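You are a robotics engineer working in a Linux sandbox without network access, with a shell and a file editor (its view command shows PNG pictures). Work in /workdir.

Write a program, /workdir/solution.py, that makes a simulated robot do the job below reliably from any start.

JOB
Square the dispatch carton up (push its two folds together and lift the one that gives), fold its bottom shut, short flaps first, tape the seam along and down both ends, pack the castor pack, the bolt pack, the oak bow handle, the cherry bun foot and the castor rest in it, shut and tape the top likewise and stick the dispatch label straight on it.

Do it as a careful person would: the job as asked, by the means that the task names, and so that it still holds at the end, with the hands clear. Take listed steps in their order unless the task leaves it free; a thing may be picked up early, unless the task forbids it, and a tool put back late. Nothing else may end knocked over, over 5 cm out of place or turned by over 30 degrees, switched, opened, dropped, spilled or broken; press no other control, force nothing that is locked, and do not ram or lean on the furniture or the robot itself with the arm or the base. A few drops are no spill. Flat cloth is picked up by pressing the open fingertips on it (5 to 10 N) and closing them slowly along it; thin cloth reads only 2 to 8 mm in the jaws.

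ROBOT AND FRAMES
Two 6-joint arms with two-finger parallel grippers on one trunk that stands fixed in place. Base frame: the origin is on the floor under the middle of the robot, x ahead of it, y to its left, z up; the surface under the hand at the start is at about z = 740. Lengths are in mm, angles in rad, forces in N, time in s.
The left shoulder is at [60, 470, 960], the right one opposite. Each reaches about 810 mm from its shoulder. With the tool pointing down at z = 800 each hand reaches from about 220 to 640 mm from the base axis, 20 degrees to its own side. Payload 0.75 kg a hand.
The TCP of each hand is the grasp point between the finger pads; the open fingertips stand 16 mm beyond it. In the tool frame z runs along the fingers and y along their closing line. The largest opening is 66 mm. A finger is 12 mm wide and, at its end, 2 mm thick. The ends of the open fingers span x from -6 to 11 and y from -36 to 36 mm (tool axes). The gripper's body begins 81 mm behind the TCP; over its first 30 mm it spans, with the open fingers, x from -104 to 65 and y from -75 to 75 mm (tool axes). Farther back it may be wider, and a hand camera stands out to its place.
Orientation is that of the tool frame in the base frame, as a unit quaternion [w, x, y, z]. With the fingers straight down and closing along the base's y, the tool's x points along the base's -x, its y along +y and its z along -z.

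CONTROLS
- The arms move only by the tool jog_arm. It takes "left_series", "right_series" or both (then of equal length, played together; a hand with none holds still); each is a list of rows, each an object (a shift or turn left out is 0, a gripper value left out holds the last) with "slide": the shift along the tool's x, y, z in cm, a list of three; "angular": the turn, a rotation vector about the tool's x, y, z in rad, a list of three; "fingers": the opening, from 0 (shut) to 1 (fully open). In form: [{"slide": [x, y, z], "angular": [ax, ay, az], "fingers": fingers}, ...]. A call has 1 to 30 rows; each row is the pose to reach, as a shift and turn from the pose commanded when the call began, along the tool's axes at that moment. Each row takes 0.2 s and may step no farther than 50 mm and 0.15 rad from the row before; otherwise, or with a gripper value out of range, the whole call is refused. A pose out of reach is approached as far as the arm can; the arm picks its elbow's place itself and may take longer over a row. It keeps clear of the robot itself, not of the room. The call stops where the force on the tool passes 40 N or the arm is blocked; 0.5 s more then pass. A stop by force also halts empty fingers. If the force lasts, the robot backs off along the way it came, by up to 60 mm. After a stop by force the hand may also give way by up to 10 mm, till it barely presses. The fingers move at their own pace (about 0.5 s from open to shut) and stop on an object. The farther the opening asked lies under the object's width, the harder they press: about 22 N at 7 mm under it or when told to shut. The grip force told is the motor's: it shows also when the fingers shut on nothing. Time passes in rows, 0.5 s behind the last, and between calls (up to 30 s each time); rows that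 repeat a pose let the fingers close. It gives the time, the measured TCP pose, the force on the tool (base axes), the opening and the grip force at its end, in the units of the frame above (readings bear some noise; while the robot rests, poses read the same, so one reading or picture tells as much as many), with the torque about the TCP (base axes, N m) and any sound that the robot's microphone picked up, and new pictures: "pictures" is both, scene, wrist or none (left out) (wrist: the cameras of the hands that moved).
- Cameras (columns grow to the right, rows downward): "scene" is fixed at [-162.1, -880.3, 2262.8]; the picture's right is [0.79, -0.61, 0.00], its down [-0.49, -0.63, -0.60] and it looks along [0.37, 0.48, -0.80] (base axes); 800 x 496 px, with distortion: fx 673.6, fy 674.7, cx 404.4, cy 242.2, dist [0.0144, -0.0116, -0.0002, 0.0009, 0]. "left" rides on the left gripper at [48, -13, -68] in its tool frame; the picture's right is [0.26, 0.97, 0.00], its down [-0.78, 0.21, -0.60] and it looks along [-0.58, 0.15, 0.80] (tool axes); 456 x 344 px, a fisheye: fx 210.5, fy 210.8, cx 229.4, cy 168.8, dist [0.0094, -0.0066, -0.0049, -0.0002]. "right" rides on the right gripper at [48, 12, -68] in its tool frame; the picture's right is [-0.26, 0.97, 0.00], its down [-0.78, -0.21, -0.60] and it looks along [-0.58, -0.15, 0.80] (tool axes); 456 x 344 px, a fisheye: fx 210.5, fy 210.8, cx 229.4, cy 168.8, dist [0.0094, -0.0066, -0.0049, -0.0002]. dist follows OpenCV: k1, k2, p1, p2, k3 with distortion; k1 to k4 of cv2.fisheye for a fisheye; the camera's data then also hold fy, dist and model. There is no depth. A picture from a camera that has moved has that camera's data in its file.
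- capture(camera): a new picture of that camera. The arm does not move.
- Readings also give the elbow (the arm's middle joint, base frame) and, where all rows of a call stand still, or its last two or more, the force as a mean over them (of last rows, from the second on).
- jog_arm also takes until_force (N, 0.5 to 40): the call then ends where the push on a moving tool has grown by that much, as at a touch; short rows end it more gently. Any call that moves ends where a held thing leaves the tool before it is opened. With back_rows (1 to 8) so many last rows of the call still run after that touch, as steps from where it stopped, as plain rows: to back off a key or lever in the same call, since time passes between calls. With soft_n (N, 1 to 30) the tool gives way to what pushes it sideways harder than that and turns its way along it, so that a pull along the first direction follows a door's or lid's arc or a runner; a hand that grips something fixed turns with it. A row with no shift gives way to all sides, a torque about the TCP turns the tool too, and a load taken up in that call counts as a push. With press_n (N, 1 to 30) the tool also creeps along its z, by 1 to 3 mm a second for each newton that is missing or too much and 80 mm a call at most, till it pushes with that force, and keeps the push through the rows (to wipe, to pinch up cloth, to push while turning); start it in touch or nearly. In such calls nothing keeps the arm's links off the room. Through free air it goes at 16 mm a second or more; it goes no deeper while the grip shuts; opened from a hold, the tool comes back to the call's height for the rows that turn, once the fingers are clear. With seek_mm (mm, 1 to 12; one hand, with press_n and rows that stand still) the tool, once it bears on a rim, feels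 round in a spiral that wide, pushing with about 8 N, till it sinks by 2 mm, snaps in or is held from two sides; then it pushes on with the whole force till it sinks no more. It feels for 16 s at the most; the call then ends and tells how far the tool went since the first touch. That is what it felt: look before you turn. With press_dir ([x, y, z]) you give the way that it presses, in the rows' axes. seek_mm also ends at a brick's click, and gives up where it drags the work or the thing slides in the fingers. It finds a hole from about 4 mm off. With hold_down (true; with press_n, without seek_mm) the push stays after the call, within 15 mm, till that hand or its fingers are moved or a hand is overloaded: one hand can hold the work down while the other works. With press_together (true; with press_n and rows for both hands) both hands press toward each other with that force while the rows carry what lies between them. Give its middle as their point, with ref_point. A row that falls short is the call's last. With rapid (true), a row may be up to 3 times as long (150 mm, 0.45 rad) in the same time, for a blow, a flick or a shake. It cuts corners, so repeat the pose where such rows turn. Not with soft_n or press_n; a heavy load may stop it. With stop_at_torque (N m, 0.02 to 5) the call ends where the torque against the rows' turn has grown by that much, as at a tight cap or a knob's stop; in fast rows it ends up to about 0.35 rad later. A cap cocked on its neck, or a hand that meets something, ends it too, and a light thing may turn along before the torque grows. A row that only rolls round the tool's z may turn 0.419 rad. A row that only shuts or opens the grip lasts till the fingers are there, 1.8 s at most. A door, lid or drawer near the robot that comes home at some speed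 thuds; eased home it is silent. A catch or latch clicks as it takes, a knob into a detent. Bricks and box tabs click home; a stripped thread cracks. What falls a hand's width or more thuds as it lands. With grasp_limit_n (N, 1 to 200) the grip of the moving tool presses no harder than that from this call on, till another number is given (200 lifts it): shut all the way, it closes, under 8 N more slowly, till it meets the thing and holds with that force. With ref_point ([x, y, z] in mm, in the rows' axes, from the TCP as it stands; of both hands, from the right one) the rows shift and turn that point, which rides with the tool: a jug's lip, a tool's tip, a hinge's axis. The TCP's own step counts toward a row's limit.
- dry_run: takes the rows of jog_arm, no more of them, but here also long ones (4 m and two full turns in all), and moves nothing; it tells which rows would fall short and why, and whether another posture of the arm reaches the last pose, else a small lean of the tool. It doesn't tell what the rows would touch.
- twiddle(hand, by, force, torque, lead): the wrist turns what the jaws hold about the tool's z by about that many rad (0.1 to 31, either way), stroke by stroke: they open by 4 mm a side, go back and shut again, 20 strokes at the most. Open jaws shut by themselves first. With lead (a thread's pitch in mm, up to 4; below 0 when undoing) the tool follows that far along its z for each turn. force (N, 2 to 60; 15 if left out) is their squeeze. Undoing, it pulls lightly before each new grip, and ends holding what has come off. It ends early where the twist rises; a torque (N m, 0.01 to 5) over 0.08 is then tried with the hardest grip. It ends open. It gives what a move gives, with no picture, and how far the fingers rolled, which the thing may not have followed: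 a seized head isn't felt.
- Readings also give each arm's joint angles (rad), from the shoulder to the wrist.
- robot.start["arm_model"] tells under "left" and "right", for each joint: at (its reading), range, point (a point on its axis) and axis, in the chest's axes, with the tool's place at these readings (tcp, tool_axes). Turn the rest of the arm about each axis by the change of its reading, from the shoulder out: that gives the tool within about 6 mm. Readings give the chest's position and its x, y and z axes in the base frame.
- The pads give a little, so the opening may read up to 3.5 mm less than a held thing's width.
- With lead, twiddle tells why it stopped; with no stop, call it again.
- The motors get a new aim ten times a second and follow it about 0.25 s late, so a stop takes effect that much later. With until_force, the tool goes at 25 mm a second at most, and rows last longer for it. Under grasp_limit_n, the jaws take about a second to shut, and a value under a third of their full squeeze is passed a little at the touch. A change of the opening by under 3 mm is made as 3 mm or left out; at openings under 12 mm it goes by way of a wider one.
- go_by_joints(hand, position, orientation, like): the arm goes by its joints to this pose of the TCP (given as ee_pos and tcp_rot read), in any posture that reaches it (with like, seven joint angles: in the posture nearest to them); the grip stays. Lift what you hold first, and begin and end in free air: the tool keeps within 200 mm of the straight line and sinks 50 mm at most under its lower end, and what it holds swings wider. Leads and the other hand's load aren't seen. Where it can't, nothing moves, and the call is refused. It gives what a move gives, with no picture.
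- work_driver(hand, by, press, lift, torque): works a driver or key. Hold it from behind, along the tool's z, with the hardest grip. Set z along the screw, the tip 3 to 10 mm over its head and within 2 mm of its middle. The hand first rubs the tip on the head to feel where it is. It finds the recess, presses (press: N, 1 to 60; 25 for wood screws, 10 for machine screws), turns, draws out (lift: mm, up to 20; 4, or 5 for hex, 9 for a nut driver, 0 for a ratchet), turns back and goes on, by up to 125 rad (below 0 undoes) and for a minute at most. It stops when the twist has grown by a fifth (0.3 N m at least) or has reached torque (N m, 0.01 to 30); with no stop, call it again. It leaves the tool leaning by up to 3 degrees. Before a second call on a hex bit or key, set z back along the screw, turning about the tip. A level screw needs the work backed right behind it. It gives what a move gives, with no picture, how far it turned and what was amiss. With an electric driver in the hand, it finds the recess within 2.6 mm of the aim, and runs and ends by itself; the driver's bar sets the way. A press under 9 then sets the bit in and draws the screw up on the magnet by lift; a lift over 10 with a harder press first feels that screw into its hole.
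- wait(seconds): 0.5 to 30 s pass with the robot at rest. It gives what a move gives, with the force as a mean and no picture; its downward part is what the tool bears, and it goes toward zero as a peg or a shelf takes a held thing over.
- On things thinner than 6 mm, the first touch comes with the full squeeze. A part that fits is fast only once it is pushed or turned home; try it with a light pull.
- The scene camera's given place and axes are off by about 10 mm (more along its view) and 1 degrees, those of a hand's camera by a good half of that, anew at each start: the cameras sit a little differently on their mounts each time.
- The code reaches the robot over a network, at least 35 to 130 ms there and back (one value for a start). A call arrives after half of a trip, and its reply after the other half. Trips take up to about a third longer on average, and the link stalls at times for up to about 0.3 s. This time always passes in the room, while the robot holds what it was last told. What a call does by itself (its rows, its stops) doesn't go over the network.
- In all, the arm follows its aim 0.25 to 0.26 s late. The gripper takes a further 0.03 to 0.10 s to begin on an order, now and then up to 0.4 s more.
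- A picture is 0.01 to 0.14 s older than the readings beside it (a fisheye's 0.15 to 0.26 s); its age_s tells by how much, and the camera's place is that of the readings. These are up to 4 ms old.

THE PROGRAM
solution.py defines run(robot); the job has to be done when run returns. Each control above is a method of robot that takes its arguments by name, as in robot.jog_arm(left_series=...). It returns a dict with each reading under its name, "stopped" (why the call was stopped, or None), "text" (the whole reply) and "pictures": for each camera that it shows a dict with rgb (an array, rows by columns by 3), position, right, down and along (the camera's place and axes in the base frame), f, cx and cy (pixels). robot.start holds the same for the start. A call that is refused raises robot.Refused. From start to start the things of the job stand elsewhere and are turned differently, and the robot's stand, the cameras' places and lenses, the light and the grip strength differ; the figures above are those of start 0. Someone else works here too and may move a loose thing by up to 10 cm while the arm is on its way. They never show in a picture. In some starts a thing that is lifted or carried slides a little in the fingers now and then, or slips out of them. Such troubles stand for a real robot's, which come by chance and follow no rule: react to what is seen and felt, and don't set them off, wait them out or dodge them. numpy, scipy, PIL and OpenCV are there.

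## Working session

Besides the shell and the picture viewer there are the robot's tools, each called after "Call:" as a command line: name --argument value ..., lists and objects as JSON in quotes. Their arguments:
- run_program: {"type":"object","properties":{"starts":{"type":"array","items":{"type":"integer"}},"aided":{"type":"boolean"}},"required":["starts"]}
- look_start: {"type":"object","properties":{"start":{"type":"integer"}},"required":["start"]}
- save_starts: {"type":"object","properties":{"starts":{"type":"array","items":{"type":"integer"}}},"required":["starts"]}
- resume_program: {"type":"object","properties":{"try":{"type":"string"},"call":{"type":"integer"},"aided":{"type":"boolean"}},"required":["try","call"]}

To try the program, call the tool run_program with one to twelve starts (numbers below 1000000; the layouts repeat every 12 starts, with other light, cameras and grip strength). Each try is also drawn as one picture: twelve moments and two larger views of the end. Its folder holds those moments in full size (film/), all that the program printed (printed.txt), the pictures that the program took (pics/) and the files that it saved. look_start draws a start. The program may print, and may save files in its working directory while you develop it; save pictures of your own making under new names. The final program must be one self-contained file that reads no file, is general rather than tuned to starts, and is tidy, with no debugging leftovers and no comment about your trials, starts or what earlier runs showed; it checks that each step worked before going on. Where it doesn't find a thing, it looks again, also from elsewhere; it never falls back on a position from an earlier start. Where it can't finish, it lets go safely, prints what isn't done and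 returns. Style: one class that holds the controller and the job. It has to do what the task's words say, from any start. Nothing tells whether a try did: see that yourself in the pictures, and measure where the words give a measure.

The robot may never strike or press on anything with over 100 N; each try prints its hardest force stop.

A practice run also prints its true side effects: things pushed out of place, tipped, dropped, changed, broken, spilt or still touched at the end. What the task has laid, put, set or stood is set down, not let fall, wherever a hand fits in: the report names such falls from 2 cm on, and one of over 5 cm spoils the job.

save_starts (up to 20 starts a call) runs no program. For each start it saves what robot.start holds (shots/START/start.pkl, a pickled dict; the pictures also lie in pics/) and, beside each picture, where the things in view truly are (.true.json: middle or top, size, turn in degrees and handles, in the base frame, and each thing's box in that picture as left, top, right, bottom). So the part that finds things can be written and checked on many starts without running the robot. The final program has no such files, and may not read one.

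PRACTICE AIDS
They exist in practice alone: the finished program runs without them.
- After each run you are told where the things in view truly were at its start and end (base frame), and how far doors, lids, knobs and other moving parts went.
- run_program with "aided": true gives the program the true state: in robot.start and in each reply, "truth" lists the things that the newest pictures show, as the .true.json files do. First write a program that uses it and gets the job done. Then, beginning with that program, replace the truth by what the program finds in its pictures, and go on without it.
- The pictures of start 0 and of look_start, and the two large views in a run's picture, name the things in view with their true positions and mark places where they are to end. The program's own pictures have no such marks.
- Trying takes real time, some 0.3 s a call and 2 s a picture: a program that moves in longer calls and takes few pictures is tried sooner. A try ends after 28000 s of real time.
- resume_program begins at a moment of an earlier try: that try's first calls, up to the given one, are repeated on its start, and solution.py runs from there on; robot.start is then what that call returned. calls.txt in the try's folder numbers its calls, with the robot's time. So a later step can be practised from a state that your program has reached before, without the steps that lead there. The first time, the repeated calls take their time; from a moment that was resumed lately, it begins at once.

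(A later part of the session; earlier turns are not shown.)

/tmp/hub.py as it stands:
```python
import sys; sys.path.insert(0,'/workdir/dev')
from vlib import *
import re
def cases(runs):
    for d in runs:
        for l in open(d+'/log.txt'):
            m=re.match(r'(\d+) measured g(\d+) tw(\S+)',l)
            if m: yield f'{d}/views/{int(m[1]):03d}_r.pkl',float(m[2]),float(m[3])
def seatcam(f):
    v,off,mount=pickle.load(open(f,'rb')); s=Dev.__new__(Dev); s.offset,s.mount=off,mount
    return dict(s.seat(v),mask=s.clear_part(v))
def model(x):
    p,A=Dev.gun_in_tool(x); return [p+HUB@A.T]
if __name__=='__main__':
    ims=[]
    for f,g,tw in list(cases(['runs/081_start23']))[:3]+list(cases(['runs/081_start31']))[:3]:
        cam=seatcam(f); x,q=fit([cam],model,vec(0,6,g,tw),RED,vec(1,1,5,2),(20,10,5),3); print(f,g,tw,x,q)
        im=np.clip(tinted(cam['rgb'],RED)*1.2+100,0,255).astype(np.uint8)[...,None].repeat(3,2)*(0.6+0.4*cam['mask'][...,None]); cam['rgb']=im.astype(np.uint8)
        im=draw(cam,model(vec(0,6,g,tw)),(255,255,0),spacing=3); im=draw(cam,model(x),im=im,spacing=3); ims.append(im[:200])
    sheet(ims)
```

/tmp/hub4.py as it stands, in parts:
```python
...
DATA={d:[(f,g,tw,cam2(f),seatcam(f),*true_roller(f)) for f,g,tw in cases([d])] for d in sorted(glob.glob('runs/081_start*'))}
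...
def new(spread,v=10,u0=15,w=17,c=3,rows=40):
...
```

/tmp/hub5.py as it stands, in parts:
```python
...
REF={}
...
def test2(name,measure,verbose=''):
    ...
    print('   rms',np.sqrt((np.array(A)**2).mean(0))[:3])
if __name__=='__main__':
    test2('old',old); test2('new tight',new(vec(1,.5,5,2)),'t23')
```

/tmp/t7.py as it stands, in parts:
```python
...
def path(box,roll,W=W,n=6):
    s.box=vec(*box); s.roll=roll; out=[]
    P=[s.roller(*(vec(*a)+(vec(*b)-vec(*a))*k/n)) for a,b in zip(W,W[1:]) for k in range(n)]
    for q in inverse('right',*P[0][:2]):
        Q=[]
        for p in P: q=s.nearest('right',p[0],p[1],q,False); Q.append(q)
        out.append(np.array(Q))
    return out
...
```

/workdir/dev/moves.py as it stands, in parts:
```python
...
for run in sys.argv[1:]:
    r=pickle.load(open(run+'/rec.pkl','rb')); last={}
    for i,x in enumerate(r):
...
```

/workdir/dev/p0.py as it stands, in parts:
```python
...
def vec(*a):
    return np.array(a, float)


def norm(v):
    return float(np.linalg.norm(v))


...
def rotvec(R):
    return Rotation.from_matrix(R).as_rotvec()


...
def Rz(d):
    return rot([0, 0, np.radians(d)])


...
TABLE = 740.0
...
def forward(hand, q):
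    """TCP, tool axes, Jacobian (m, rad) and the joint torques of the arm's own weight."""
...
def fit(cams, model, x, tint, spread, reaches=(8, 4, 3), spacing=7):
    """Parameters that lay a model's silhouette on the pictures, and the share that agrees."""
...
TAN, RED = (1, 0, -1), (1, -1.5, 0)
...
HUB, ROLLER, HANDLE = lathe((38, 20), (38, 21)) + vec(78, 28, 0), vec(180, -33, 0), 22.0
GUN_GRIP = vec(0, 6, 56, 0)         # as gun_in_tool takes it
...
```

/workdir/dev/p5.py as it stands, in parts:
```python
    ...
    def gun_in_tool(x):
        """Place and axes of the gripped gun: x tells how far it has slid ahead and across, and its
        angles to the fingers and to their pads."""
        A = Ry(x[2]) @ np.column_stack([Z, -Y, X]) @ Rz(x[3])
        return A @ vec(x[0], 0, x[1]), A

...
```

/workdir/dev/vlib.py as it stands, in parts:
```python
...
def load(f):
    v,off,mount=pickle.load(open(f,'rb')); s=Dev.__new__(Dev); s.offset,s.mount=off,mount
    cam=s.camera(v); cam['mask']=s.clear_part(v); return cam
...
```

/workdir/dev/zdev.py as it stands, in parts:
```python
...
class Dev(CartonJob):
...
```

```bash
cd /workdir; cat dev/p2.py
```

```text
    def seat(self, view, mount=None):
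        """The camera in its tool's frame."""
        cam = dict(view, p=view["seat"][0], R=view["seat"][1])
        return nudged(cam, self.mount[view["hand"]] if mount is None else mount)

    def camera(self, view, offset=None, mount=None):
        """The camera in the base frame."""
        h = view["hand"]
        p, R = forward(h, view["q"] + (self.offset[h] if offset is None else offset))[:2]
        cam = self.seat(view, mount)
        return dict(cam, p=p + R @ cam["p"], R=R @ cam["R"])

    def clear_part(self, view):
        """The part of a picture that is inside the lens circle and not behind the fingers."""
        v, u = np.indices(view["rgb"].shape[:2])
        lit = np.hypot(u - view["cx"], v - view["cy"]) < 1.04 * view["f"]
        return (lit & ~fill(self.seat(view), finger_solids(view["opening"]), 3)).astype(float)

    # ------------------------------------------------------------ calibration

    def find_fingers(self, views):
        """Camera place in the tool, from the open fingers, which stay dark in all pictures."""
        image = -gaussian_filter(np.max([v["rgb"][..., 0] for v in views], 0).astype(float), 0.6)
        cam, (P, T, N), mask = self.seat(views[0], np.zeros(6)), finger_edges(), np.ones_like(image)
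        shifts = grid(*[np.arange(-16, 16.1, 2)] * 3)
        best = shifts[contrast(cam, image, mask, P[::3] - shifts[:, None], T[::3], N[::3], 3).argmax()]
        return resect(nudged(cam, np.r_[best, 0, 0, 0]), image, mask, (P, T, N), (6, 4, 2),
                      vec(5, 5, 5, 10, 10, 10))

    def find_flat(self, view):
        """Rough x, y and turn of the flat carton anywhere on the table."""
        cam, image, mask = self.camera(view), tinted(view["rgb"], TAN), self.clear_part(view)
        image = gaussian_filter(np.clip(image, 0, 110), 3)
        spots = grid(np.arange(250, 650, 12), np.arange(-200, 280, 12), [TABLE])
        best = []
        for turn in range(-48, 49, 6):
            P, T, N = placed([a[::3] for a in flat_edges()], 0, Rz(turn))
            score = contrast(cam, image, mask, P + spots[:, None], T, N, 6)
            best.append((score.max(), *spots[score.argmax()][:2], turn))
        return vec(*max(best)[1:])

    def sight_flat(self, view, flat):
        """The camera's pose as the flat carton shows it, in the carton's frame."""
        cam, image, mask = self.camera(view), tinted(view["rgb"], TAN), self.clear_part(view)
        C = Rz(flat[2])
        cam.update(p=C.T @ (cam["p"] - vec(*flat[:2], TABLE)), R=C.T @ cam["R"])
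        P, T, N = (a[::2] for a in flat_edges())
        turns = grid(*[np.arange(-175, 176, 35)] * 3)
        turned = np.einsum("kji,nj->kni", Rotation.from_rotvec(turns / 1000).as_matrix(), P - cam["p"])
        score = contrast(cam, gaussian_filter(np.clip(image, 0, 110), 2), mask, turned + cam["p"], T, N, 5)
        return max((resect(nudged(cam, np.r_[0, 0, 0, turns[k]]), image, mask, flat_edges(),
                           (12, 8, 4, 3), vec(15, 15, 15, 50, 50, 50)) for k in np.argsort(-score)[:3]),
                   key=lambda sight: sight[2])

    def adjust(self, fingers, sights, flat):
        """Joint zeros, camera mounts and the carton's place that suit all sightings best."""
        def whiten(information, spread):
            covariance = np.linalg.inv(information + 1e-6 * np.eye(6)) + np.diag(spread ** 2)
            return np.linalg.inv(np.linalg.cholesky(covariance))

        def miss(cam, seen, p=0, C=np.eye(3)):
            return np.r_[C.T @ (cam["p"] - p) - seen["p"], rotvec(C.T @ cam["R"] @ seen["R"].T) * 1000]

        tips = {h: whiten(fingers[h][1], vec(0.7, 0.7, 0.7, 4, 4, 4)) for h in HANDS}
        weights = [whiten(sight[1], vec(2, 2, 2, 5, 5, 5)) for sight in sights]
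        spread = np.tile(np.r_[np.radians([1.5, 1.2, 1.2, 3, 3, 3]) * 1000, 5, 5, 5, 10, 10, 10], 2)

        def errors(x):
            own = dict(zip(HANDS, x[:24].reshape(2, 2, 6)))
            out = [x[:24] / spread, (x[24:] - flat) / 500]
            out += [tips[h] @ miss(self.seat(fingers[h][0], own[h][1]), fingers[h][0]) for h in HANDS]
            for (seen, _, _), weight in zip(sights, weights):
                zeros, mount = own[seen["hand"]]
                out.append(weight @ miss(self.camera(seen, zeros / 1000, mount), seen,
                                        vec(*x[24:26], TABLE), Rz(x[26])))
            return np.concatenate(out)

        start = np.concatenate([np.r_[self.offset[h] * 1000, self.mount[h]] for h in HANDS] + [flat])
        fit = least_squares(errors, start, loss="soft_l1", f_scale=2, max_nfev=8, diff_step=None)
        for h, (zeros, mount) in zip(HANDS, fit.x[:24].reshape(2, 2, 6)):
            self.offset[h], self.mount[h] = zeros / 1000, mount
        return fit.x[24:], np.abs(fit.fun[39:]).reshape(-1, 6).max(1)

    def calibrate_from(self, views):
        fingers = {h: self.find_fingers([v for v in views if v["hand"] == h]) for h in HANDS}
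        flat, _ = self.adjust(fingers, [], np.zeros(3))
        flat, sights, misfit = self.find_flat(views[0]), [], [np.inf]
        for view in views:
            sight = self.sight_flat(view, flat)
            if sight[2] > 0.6:
                sights.append(sight)
                flat, misfit = self.adjust(fingers, sights, flat)
        if any(sum(s[0]["hand"] == h for s in sights) < 3 for h in HANDS) or np.median(misfit) > 3:
            return None
        return flat

    def calibrate(self):
        """Look at the flat carton from several sides: that gives its place and the arms' errors."""
        for h in HANDS:
            with suppress(Trouble):
                self.jump(h, self.posture(h, [(self.pose(h)[0] + 30 * Z, DOWN)])[1])
        target = vec(440, -40, TABLE)
        for higher in (0, 25, -20):
            views = []
            for pair in zip(VIEWS, VIEWS[::-1]):
                self.swing({h: [self.view_pose(h, target, vec(x, y * SIDE[h], z + higher), head * SIDE[h])]
                            for h, (x, y, z, head) in zip(HANDS, pair)}, hold=1)
                views += [self.look(h) for h in HANDS]
                if len(views) == 2:
                    flat = self.find_flat(views[0])
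                    target[:2] = np.clip(flat[:2] - 85 * Rz(flat[2])[:2, 1], (360, -100), (520, 10))
            flat = self.calibrate_from(views)
            if flat is not None:
                return flat
        raise Trouble("the flat carton was not found")


    # ------------------------------------------------------------ looking

    def sight(self, h):
        view = self.look(h)
        return dict(self.camera(view), mask=self.clear_part(view))

    def peek(self, target, eyes, up=15):
        """Pictures of a target from each hand's eye point, or from as near to it as the arm gets."""
        def merit(h, way):
            room = gap(way[0] + HAND_OUTLINE @ way[1].T, self.box, self.bulk)
            return self.posture(h, [way])[0] - 0.1 * way[1][2, 2] + min(0, room - 40) / 50

        def pose(h):
            for nearer in range(0, 121, 30):
                eye = eyes[h] + nearer * unit((shoulder(h) - eyes[h]) * (1, 1, 0))
                way = max((self.view_pose(h, target, eye, head, up) for head in range(-135, 136, 15)),
                          key=lambda way: merit(h, way))
                if self.posture(h, [way])[2] > 0:
                    break
            return way

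        self.swing({h: [(*pose(h), self.goal[h][2] if self.holds(h) else FULL_OPEN)] for h in eyes}, hold=1)
        return [self.sight(h) for h in eyes]

    def match_box(self, cams, roll, bends):
        """The pose at which the carton in a given state suits the pictures best, and how well."""
        def model(x):
            return carton(x, roll, bends)

        best = (np.r_[self.box, self.rack], 0)
        for span, turn in ((30, 8), (120, 32)):
            x = search(cams, model, np.r_[self.box, self.rack], TAN, span, np.linspace(-turn, turn, 9))
            x = search(cams, model, x, TAN, 18, (-4, -2, 0, 2, 4))
            loose = 0.1 if bends[0, 1] > 80 else 10
            best = max(best, fit(cams, model, x, TAN, vec(30, 30, 10, loose)), key=lambda b: b[1])
            if best[1] > 0.7:
                break
        self.showfit(cams, model, best)
        return best

    def expect(self, roll, end=0, bends=None):
        """Note the state that a step is about to give the carton; the next look has to confirm it."""
        self.former = self.former or (self.roll, self.bends.copy())
        self.roll = roll
        if bends:
            self.bends[end] = bends

    def fit_box(self, cams):
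        """Bring what is known of the carton into line with pictures; tells whether they show it."""
        state = self.roll, self.bends
        x, share = self.match_box(cams, *state)
        if self.former and share < 0.85:
            other, rival = self.match_box(cams, *self.former)
            if rival > share + 0.03:
                x, share, state = other, rival, self.former
        if share > 0.55:
            self.box, self.rack, (self.roll, self.bends), self.former = x[:3], x[3], state, None
        return share > 0.55

    def find_box(self):
        """Look at the carton with the empty hands; tells whether it is as and where it was expected."""
        box, roll, bends = self.box, self.roll, self.bends.copy()
        if self.gun_rest and self.holds("right"):
            self.swing({"right": [self.gun_park]})
        for back, side, high in ((70, 200, 170), (20, 260, 120), (120, 240, 200)):
            top = vec(*np.clip(self.box[:2], (350, -110), (480, 60)), TABLE + self.bulk[2])
            eyes = {h: top + vec(-back, side * SIDE[h], high) for h in HANDS if not self.holds(h)}
            if self.fit_box(self.peek(top - self.bulk[2] / 2 * Z, eyes)):
                return self.roll == roll and (self.bends == bends).all() and norm(self.box[:2] - box[:2]) < 22
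        raise Trouble("the carton is not where and how it should be")
```

```bash
cd /workdir; python3 - <<'E'
import sys; sys.path.insert(0,'dev')
from vlib import *
for d in ('runs/081_start23','runs/081_start14'):
    fs=sorted(glob.glob(d+'/views/*_r.pkl')); p0,R0=pickle.load(open(fs[0],'rb'))[0]['seat']; print(p0)
    print(' '.join('%s:%.1f/%.1f'%(f[-9:-6],norm(v['seat'][0]-p0),np.degrees(norm(rotvec(v['seat'][1]@R0.T)))) for f in fs[:60] for v in [pickle.load(open(f,'rb'))[0]]))
E
```

```text
[ 49.1  12.3 -68.7]
000:0.0/0.0 005:1.0/0.2 008:0.5/0.2 011:1.3/0.1 014:1.0/0.2 017:1.3/0.0 020:1.5/0.1 023:0.9/0.1 025:0.6/0.2 028:0.5/0.2 049:2.2/0.1 060:2.9/0.1 067:1.9/0.1 078:1.4/0.3 099:2.1/0.1 101:0.9/0.1 103:2.7/0.2 105:2.3/0.2 109:3.7/0.1 117:2.5/0.3 121:2.3/0.1 125:2.3/0.1 127:2.2/0.1 129:2.5/0.1 135:2.2/0.1 147:2.6/0.2 161:2.5/0.1 163:1.5/0.1 165:2.4/0.2 167:2.7/0.2 171:3.4/0.1 179:2.0/0.2 183:2.7/0.1 187:2.3/0.0 189:2.3/0.2 191:2.9/0.2 193:2.2/0.1 199:2.8/0.1 207:2.7/0.2 210:3.4/0.2 221:2.5/0.1 231:2.3/0.1 241:2.6/0.2 252:2.4/0.1 264:2.8/0.1 283:2.5/0.2 300:2.4/0.0
[ 46.9  13.4 -68.7]
000:0.0/0.0 005:2.0/0.1 008:1.9/0.1 011:1.0/0.1 014:0.9/0.1 017:1.3/0.2 020:1.9/0.3 023:0.6/0.1 025:0.3/0.1 028:0.7/0.1 049:1.3/0.2 060:2.1/0.2 067:0.6/0.1 078:0.9/0.1 099:1.1/0.1 101:0.5/0.1 103:2.6/0.1 105:2.4/0.3 109:2.0/0.2 117:1.6/0.2 121:1.4/0.1 125:1.6/0.2 127:1.5/0.2 129:2.0/0.2 131:2.2/0.1 137:2.4/0.1 145:2.0/0.2 148:2.1/0.2 159:1.8/0.2 170:1.3/0.1 180:1.9/0.1 191:1.9/0.2 207:1.9/0.2 219:1.9/0.2 231:1.9/0.2 243:2.0/0.2 251:1.9/0.2 258:1.1/0.2 267:1.8/0.2 288:1.2/0.1 290:0.7/0.1 292:2.3/0.2 294:2.4/0.1 298:1.9/0.3 306:1.7/0.2 310:1.7/0.1 314:1.7/0.1 316:1.6/0.2 318:1.8/0.2 320:2.1/0.2 326:2.3/0.1 334:2.3/0.2 337:2.2/0.2 341:2.1/0.1 343:2.3/0.1 345:2.6/0.2 349:2.1/0.1 357:1.8/0.1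 361:1.6/0.1 365:1.6/0.1
```

```bash
cd /workdir; python3 - <<'E'
import sys; sys.path.insert(0,'dev')
from vlib import *
d='runs/081_start23'; r=pickle.load(open(d+'/rec.pkl','rb'))
fs=sorted(glob.glob(d+'/views/*_r.pkl')); p0,R0=pickle.load(open(fs[0],'rb'))[0]['seat']
for f in fs[1:34:2]:
    v=pickle.load(open(f,'rb'))[0]; n=v['n']; R=forward('right',v['q'])[1]; e=v['seat'][0]-p0
    print(n,e,R@e,v['opening'],[k for k in r[n-1] if k not in('truth',)], r[n-1]['text'][:100].replace('\n','|') if n==109 else '')
E
cat runs/081_start23/pics/$(ls runs/081_start23/pics | grep right.json | sed -n 20p)
```

```text
5 [-0.9 -0.5 -0. ] [-0.3 -0.5 -0.8] 66.0 ['stopped', 'text', 'taken'] 
11 [-0.3  1.2  0.4] [0.1 1.1 0.6] 66.0 ['stopped', 'text', 'taken'] 
17 [-0.6  1.1 -0.4] [-0.8  1.1  0.1] 66.0 ['stopped', 'text', 'taken'] 
23 [-0.4  0.8  0.3] [ 0.1  0.9 -0.1] 66.0 ['stopped', 'text', 'taken'] 
28 [-0.1  0.4 -0.2] [0.2 0.3 0.3] 0.0 ['stopped', 'text', 'taken'] 
60 [-2.5  1.5 -0.2] [-2.3  1.9  0.1] 66.0 ['stopped', 'text', 'taken'] 
78 [-0.8  1.1  0.2] [-0.3  1.3  0.3] 66.0 ['stopped', 'text', 'taken'] 
101 [-0.4  0.8  0.3] [-0.1  0.8 -0.4] 66.0 ['stopped', 'text', 'taken'] 
105 [-2.3  0.4 -0.5] [-2.2 -0.1 -0.8] 48.0 ['stopped', 'text', 'taken'] 
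117 [-2.1  1.4 -0.1] [0.5 0.9 2.3] 21.8 ['stopped', 'text', 'taken'] 
125 [-2.   0.8 -0.6] [-0.5  1.5  1.6] 21.8 ['stopped', 'text', 'taken'] 
129 [-2.3  0.7 -0.6] [-0.8  1.9  1.4] 24.1 ['stopped', 'text', 'taken'] 
147 [-2.4  0.7 -0.7] [-2.5 -0.4 -0.7] 21.8 ['stopped', 'text', 'taken'] 
163 [-0.6  1.4  0. ] [-1.   1.2 -0.2] 65.8 ['stopped', 'text', 'taken'] 
167 [-2.5  0.9 -0.5] [-2.4 -0.7 -0.9] 47.9 ['stopped', 'text', 'taken'] 
179 [-1.3  1.5  0.3] [0.  1.2 1.6] 21.8 ['stopped', 'text', 'taken'] 
187 [-1.9  1.  -0.7] [-0.9  1.4  1.5] 21.8 ['stopped', 'text', 'taken'] 
{"position": [573.3, -356.0, 1055.6], "right": [-0.4154, 0.5707, 0.7083], "down": [0.45, -0.5478, 0.7054], "along": [0.7906, 0.6117, -0.0292], "f": 210.5, "cx": 229.4, "cy": 168.8, "fy": 210.8, "dist": [0.0094, -0.0066, -0.0049, -0.0002], "model": "fisheye", "age_s": 0.158}
```

```bash
cd /workdir; python3 - <<'E'
s=open('/tmp/hub.py').read()
s=s.replace("s.offset,s.mount=off,mount\n","s.offset,s.mount=off,mount\n    v['seat']=pickle.load(open(sorted(glob.glob(f[:-9]+'*_r.pkl'))[1],'rb'))[0]['seat']\n")
open('/tmp/hub.py','w').write(s)
E
cat > /tmp/hub7.py <<'E'
import sys; sys.path.insert(0,'/tmp')
from hub5 import *
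test2('old',old); test2('new tight',new(vec(1,.5,5,2)),'t23'); test2('new',new(vec(2,2,5,2)))
E
python3 /tmp/hub7.py
```

```text
old
   14 24 mean [-20.7   8.6  -7.6] sd [6.1 7.9 8.9] max [30.9 17.5 25.6] fail 0
   23 8 mean [-2.3 -4.4  5.3] sd [7.9 4.8 6.6] max [11.8 11.2 17.8] fail 8
   28 12 mean [-6.4 -2.  -5. ] sd [2.8 3.5 4. ] max [10.7  9.1 13.2] fail 0
   30 12 mean [-8.7 -0.2 -2.3] sd [1.6 1.1 3.8] max [11.3  2.7  7.8] fail 0
   31 24 mean [-0.8  3.   1.2] sd [6.8 2.5 5.3] max [14.6  8.  13.1] fail 4
   32 21 mean [-4.8  0.5  0.5] sd [3.  1.4 5.7] max [11.2  2.7 13.5] fail 0
   rms [12.2  6.5  7.7]
new tight
   14 24 mean [-10.9  10.7  -2.2] sd [3.3 6.4 1.9] max [17.7 19.1  6.2] fail 0
     117 [ 5.3 11.3 57.1 -0. ] [-177.   -3.   -7.] [-6.6 11.4 -2.5]
     121 [ 7.2 10.4 58.9  9. ] [-133.   -7.  -16.] [-11.7  15.   -4.1]
     179 [ 2.4 11.1 57.9 -0.1] [-175.   -0.   -6.] [-10.6   9.8  -1.2]
     183 [ 4.6  9.8 61.  10.4] [-133.   -1.  -14.] [-16.9  15.7  -5.4]
     187 [ 6.5  9.9 60.7  1. ] [-54.  -5.  13.] [-11.2  16.8  -1.6]
     189 [ 6.   9.7 62.   2. ] [28.  2. 12.] [-12.4  12.8  -0.5]
     191 [ 4.9  9.8 60.8  1.7] [112.   3.  12.] [-10.4  10.4  -0.8]
     193 [ 4.8 11.9 59.4  0.5] [145.   7. -13.] [-10.1   5.4   0.1]
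   23 8 mean [-11.2  12.2  -2. ] sd [2.7 3.5 1.8] max [16.9 16.8  5.4] fail 0
   28 12 mean [-1.8  9.5 -3.6] sd [2.4 2.9 1.1] max [ 4.4 14.1  5.9] fail 0
   30 12 mean [-7.5  0.5 -1.6] sd [1.4 1.4 3.1] max [9.6 4.2 6.6] fail 0
   31 24 mean [-5.1  9.  -2.1] sd [2.4 7.3 2. ] max [10.3 30.4  7.2] fail 0
   32 21 mean [-6.4  1.6  0.5] sd [2.5 1.8 6.9] max [11.2  5.  17.6] fail 0
   rms [8.2 9.7 4.2]
new
   14 24 mean [-10.9   9.5  -2. ] sd [3.2 8.  1.7] max [18.  19.2  5.3] fail 0
   23 8 mean [-11.2  12.4  -2.1] sd [2.8 3.9 1.9] max [17.3 17.8  5.7] fail 0
   28 12 mean [-1.7  9.2 -3.5] sd [2.4 3.3 1. ] max [ 4.9 14.7  5.8] fail 0
   30 12 mean [-7.4  0.3 -1.6] sd [1.4 1.3 3.1] max [9.5 3.7 6.7] fail 0
   31 24 mean [-5.4  7.9 -2.3] sd [2.6 7.  2.2] max [10.3 30.5  6.9] fail 0
   32 21 mean [-6.4  1.7  0.4] sd [2.5 1.9 6.6] max [11.2  4.9 15.8] fail 0
   rms [8.2 9.5 4.1]
```

```bash
cd /workdir; cat > /tmp/hub8.py <<'E'
import sys; sys.path.insert(0,'/tmp')
from hub5 import *
def errs(measure):
    A=[]
    for i,(d,rows) in enumerate(DATA.items()):
        last=0
        for f,g,tw,cam,old,rt,_ in rows:
            n=int(f[-9:-6])
            if n-last>12: x0=GUN_GRIP
            last=n
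            t,box,rim,(P,R)=REF[f]
            if abs(t[1])>40 and g<45: continue
            x,q=measure(cam,old,x0); x0=x*(1,1,1,0) if q>0 else x0
            p,B=Dev.gun_in_tool(x if q>0 else x0)
            m=Rz(-box[2])@(P+R@(p+B@ROLLER)-vec(*box[:2],TABLE+rim))
            if abs(t[1])<40 and norm(m-t)<50: A.append((i,*(m-t),q,*x))
    return np.array(A)
def rep(name,measure):
    A=errs(measure); k=[A[:,0]==i for i in range(6)]
    print(name,'lat',vec(*[A[j,2].mean() for j in k]),'sd',vec(*[A[j,2].std() for j in k]),'rms',np.sqrt((A[:,1:4]**2).mean(0)),'q %.2f min %.2f'%(A[:,4].mean(),A[:,4].min()),'x1 %.1f'%A[:,6].mean(),flush=True)
if __name__=='__main__':
  S=vec(1,.5,5,2)
  for kw in (dict(w=15),dict(w=16,v=10.5),dict(w=19),dict(u0=13),dict(u0=17),dict(v=9),dict(v=11),dict(c=5),dict(c=1.5),dict(rows=-30)):
    rep(str(kw),new(S,**kw))
E
python3 /tmp/hub8.py
```

```text
{'w': 15} lat [ 2.6  2.5  1.9 -0.7  4.8  1.7] sd [7.6 2.9 2.3 1.3 3.9 1.6] rms [8.9 5.3 4.1] q 0.89 min 0.73 x1 6.7
{'w': 16, 'v': 10.5} lat [ 9.6  9.5  7.7 -0.2  5.2  1.2] sd [5.7 3.1 2.6 1.2 4.7 1.6] rms [8.4 7.6 4.2] q 0.88 min 0.68 x1 5.9
{'w': 19} lat [19.6 21.9 17.1  0.5 15.4  1.5] sd [ 4.   5.8  2.9  1.3 12.3  2.1] rms [ 7.5 16.3  4.1] q 0.87 min 0.73 x1 4.1
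{'u0': 13} lat [ 4.5  3.7  2.5 -0.1  5.3  1.7] sd [6.2 3.1 2.2 1.3 3.6 1.6] rms [11.6  5.3  6.1] q 0.89 min 0.75 x1 4.3
{'u0': 17} lat [20.  19.5 18.9  0.2 15.3  0.5] sd [ 6.7  3.7  3.2  1.3 14.5  1.4] rms [ 6.5 16.9  4.1] q 0.85 min 0.66 x1 6.2
{'v': 9} lat [ 4.   3.9  3.9 -0.1  4.7  2. ] sd [8.4 2.9 2.6 1.3 3.9 1.8] rms [8.2 6.  3.7] q 0.89 min 0.72 x1 6.6
{'v': 11} lat [19.1 21.6 14.2 -1.3  6.9  1. ] sd [4.9 7.4 2.7 1.9 9.2 1.3] rms [ 7.4 13.7  4.6] q 0.83 min 0.00 x1 5.4
{'c': 5} lat [ 1.5 -0.1 -0.2 -0.6  4.2  2.2] sd [7.4 3.5 2.4 1.3 3.5 1.6] rms [9.7 4.9 4.6] q 0.89 min 0.73 x1 6.4
{'c': 1.5} lat [15.8 17.7 15.1 -0.5 12.   0.3] sd [5.4 4.1 3.1 1.4 7.9 1.4] rms [ 7.6 13.1  4.1] q 0.85 min 0.69 x1 5.4
{'rows': -30} lat [ 4.5 13.1  3.1 -0.8  3.5  0.9] sd [8.2 2.3 6.  1.2 3.5 1.9] rms [7.9 6.8 3.5] q 0.90 min 0.61 x1 7.0
```

```bash
cd /workdir; cat > /tmp/hub9.py <<'E'
import sys; sys.path.insert(0,'/tmp')
from hub8 import *
def two(spread,s2,**kw):
    f1=new(spread,**kw)
    def f(cam,old,x0):
        x,q=f1(cam,old,x0)
        y,_=fit([cam],model,np.r_[x[0],6,x[2:]],RED,s2,(8,4,3),3)
        return y,q
    return f
S=vec(1,.5,5,2)
rep('c5 loose',new(vec(2,2,5,3),c=5))
rep('c5 x1 fixed',new(vec(2,.05,5,3),c=5))
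rep('c5 v11 w18 c7',new(S,c=7,v=11,w=18,u0=16))
rep('two',two(S,vec(.05,.05,5,.05),c=5))
rep('two c3',two(S,vec(.05,.05,5,.05),c=3))
rep('two free tw',two(S,vec(.05,.5,5,2),c=5))
E
python3 /tmp/hub9.py
```

```text
c5 loose lat [ 1.6  0.3 -0.3 -0.4  4.2  2.4] sd [8.2 3.7 2.4 1.2 3.5 1.6] rms [9.7 5.2 4.7] q 0.89 min 0.73 x1 6.3
c5 x1 fixed lat [11.6 -0.2  0.2 -0.8  2.5  0.1] sd [3.9 3.1 2.2 1.2 3.  2.9] rms [9.8 6.5 5.1] q 0.87 min 0.72 x1 6.1
c5 v11 w18 c7 lat [ 4.8  5.2  0.9 -0.3  3.7  1.3] sd [8.6 3.7 3.2 1.2 3.5 2.5] rms [9.4 6.  4.3] q 0.87 min 0.65 x1 6.0
two lat [ 8.4 -7.5  0.7 -0.8  2.3  0.3] sd [8.5 4.2 2.  1.3 3.7 1.6] rms [9.8 6.8 4.9] q 0.88 min 0.70 x1 5.8
two c3 lat [15.3 15.8  5.1  0.1  4.9 -0.2] sd [ 5.2 10.5  1.8  1.5  7.2  1.8] rms [ 8.  10.6  4.1] q 0.89 min 0.73 x1 6.0
two free tw lat [ 1.6 -0.  -1.8 -0.5  3.3  1.1] sd [6.1 8.5 3.4 1.2 3.3 1.3] rms [9.6 4.8 4.3] q 0.89 min 0.70 x1 6.7
```

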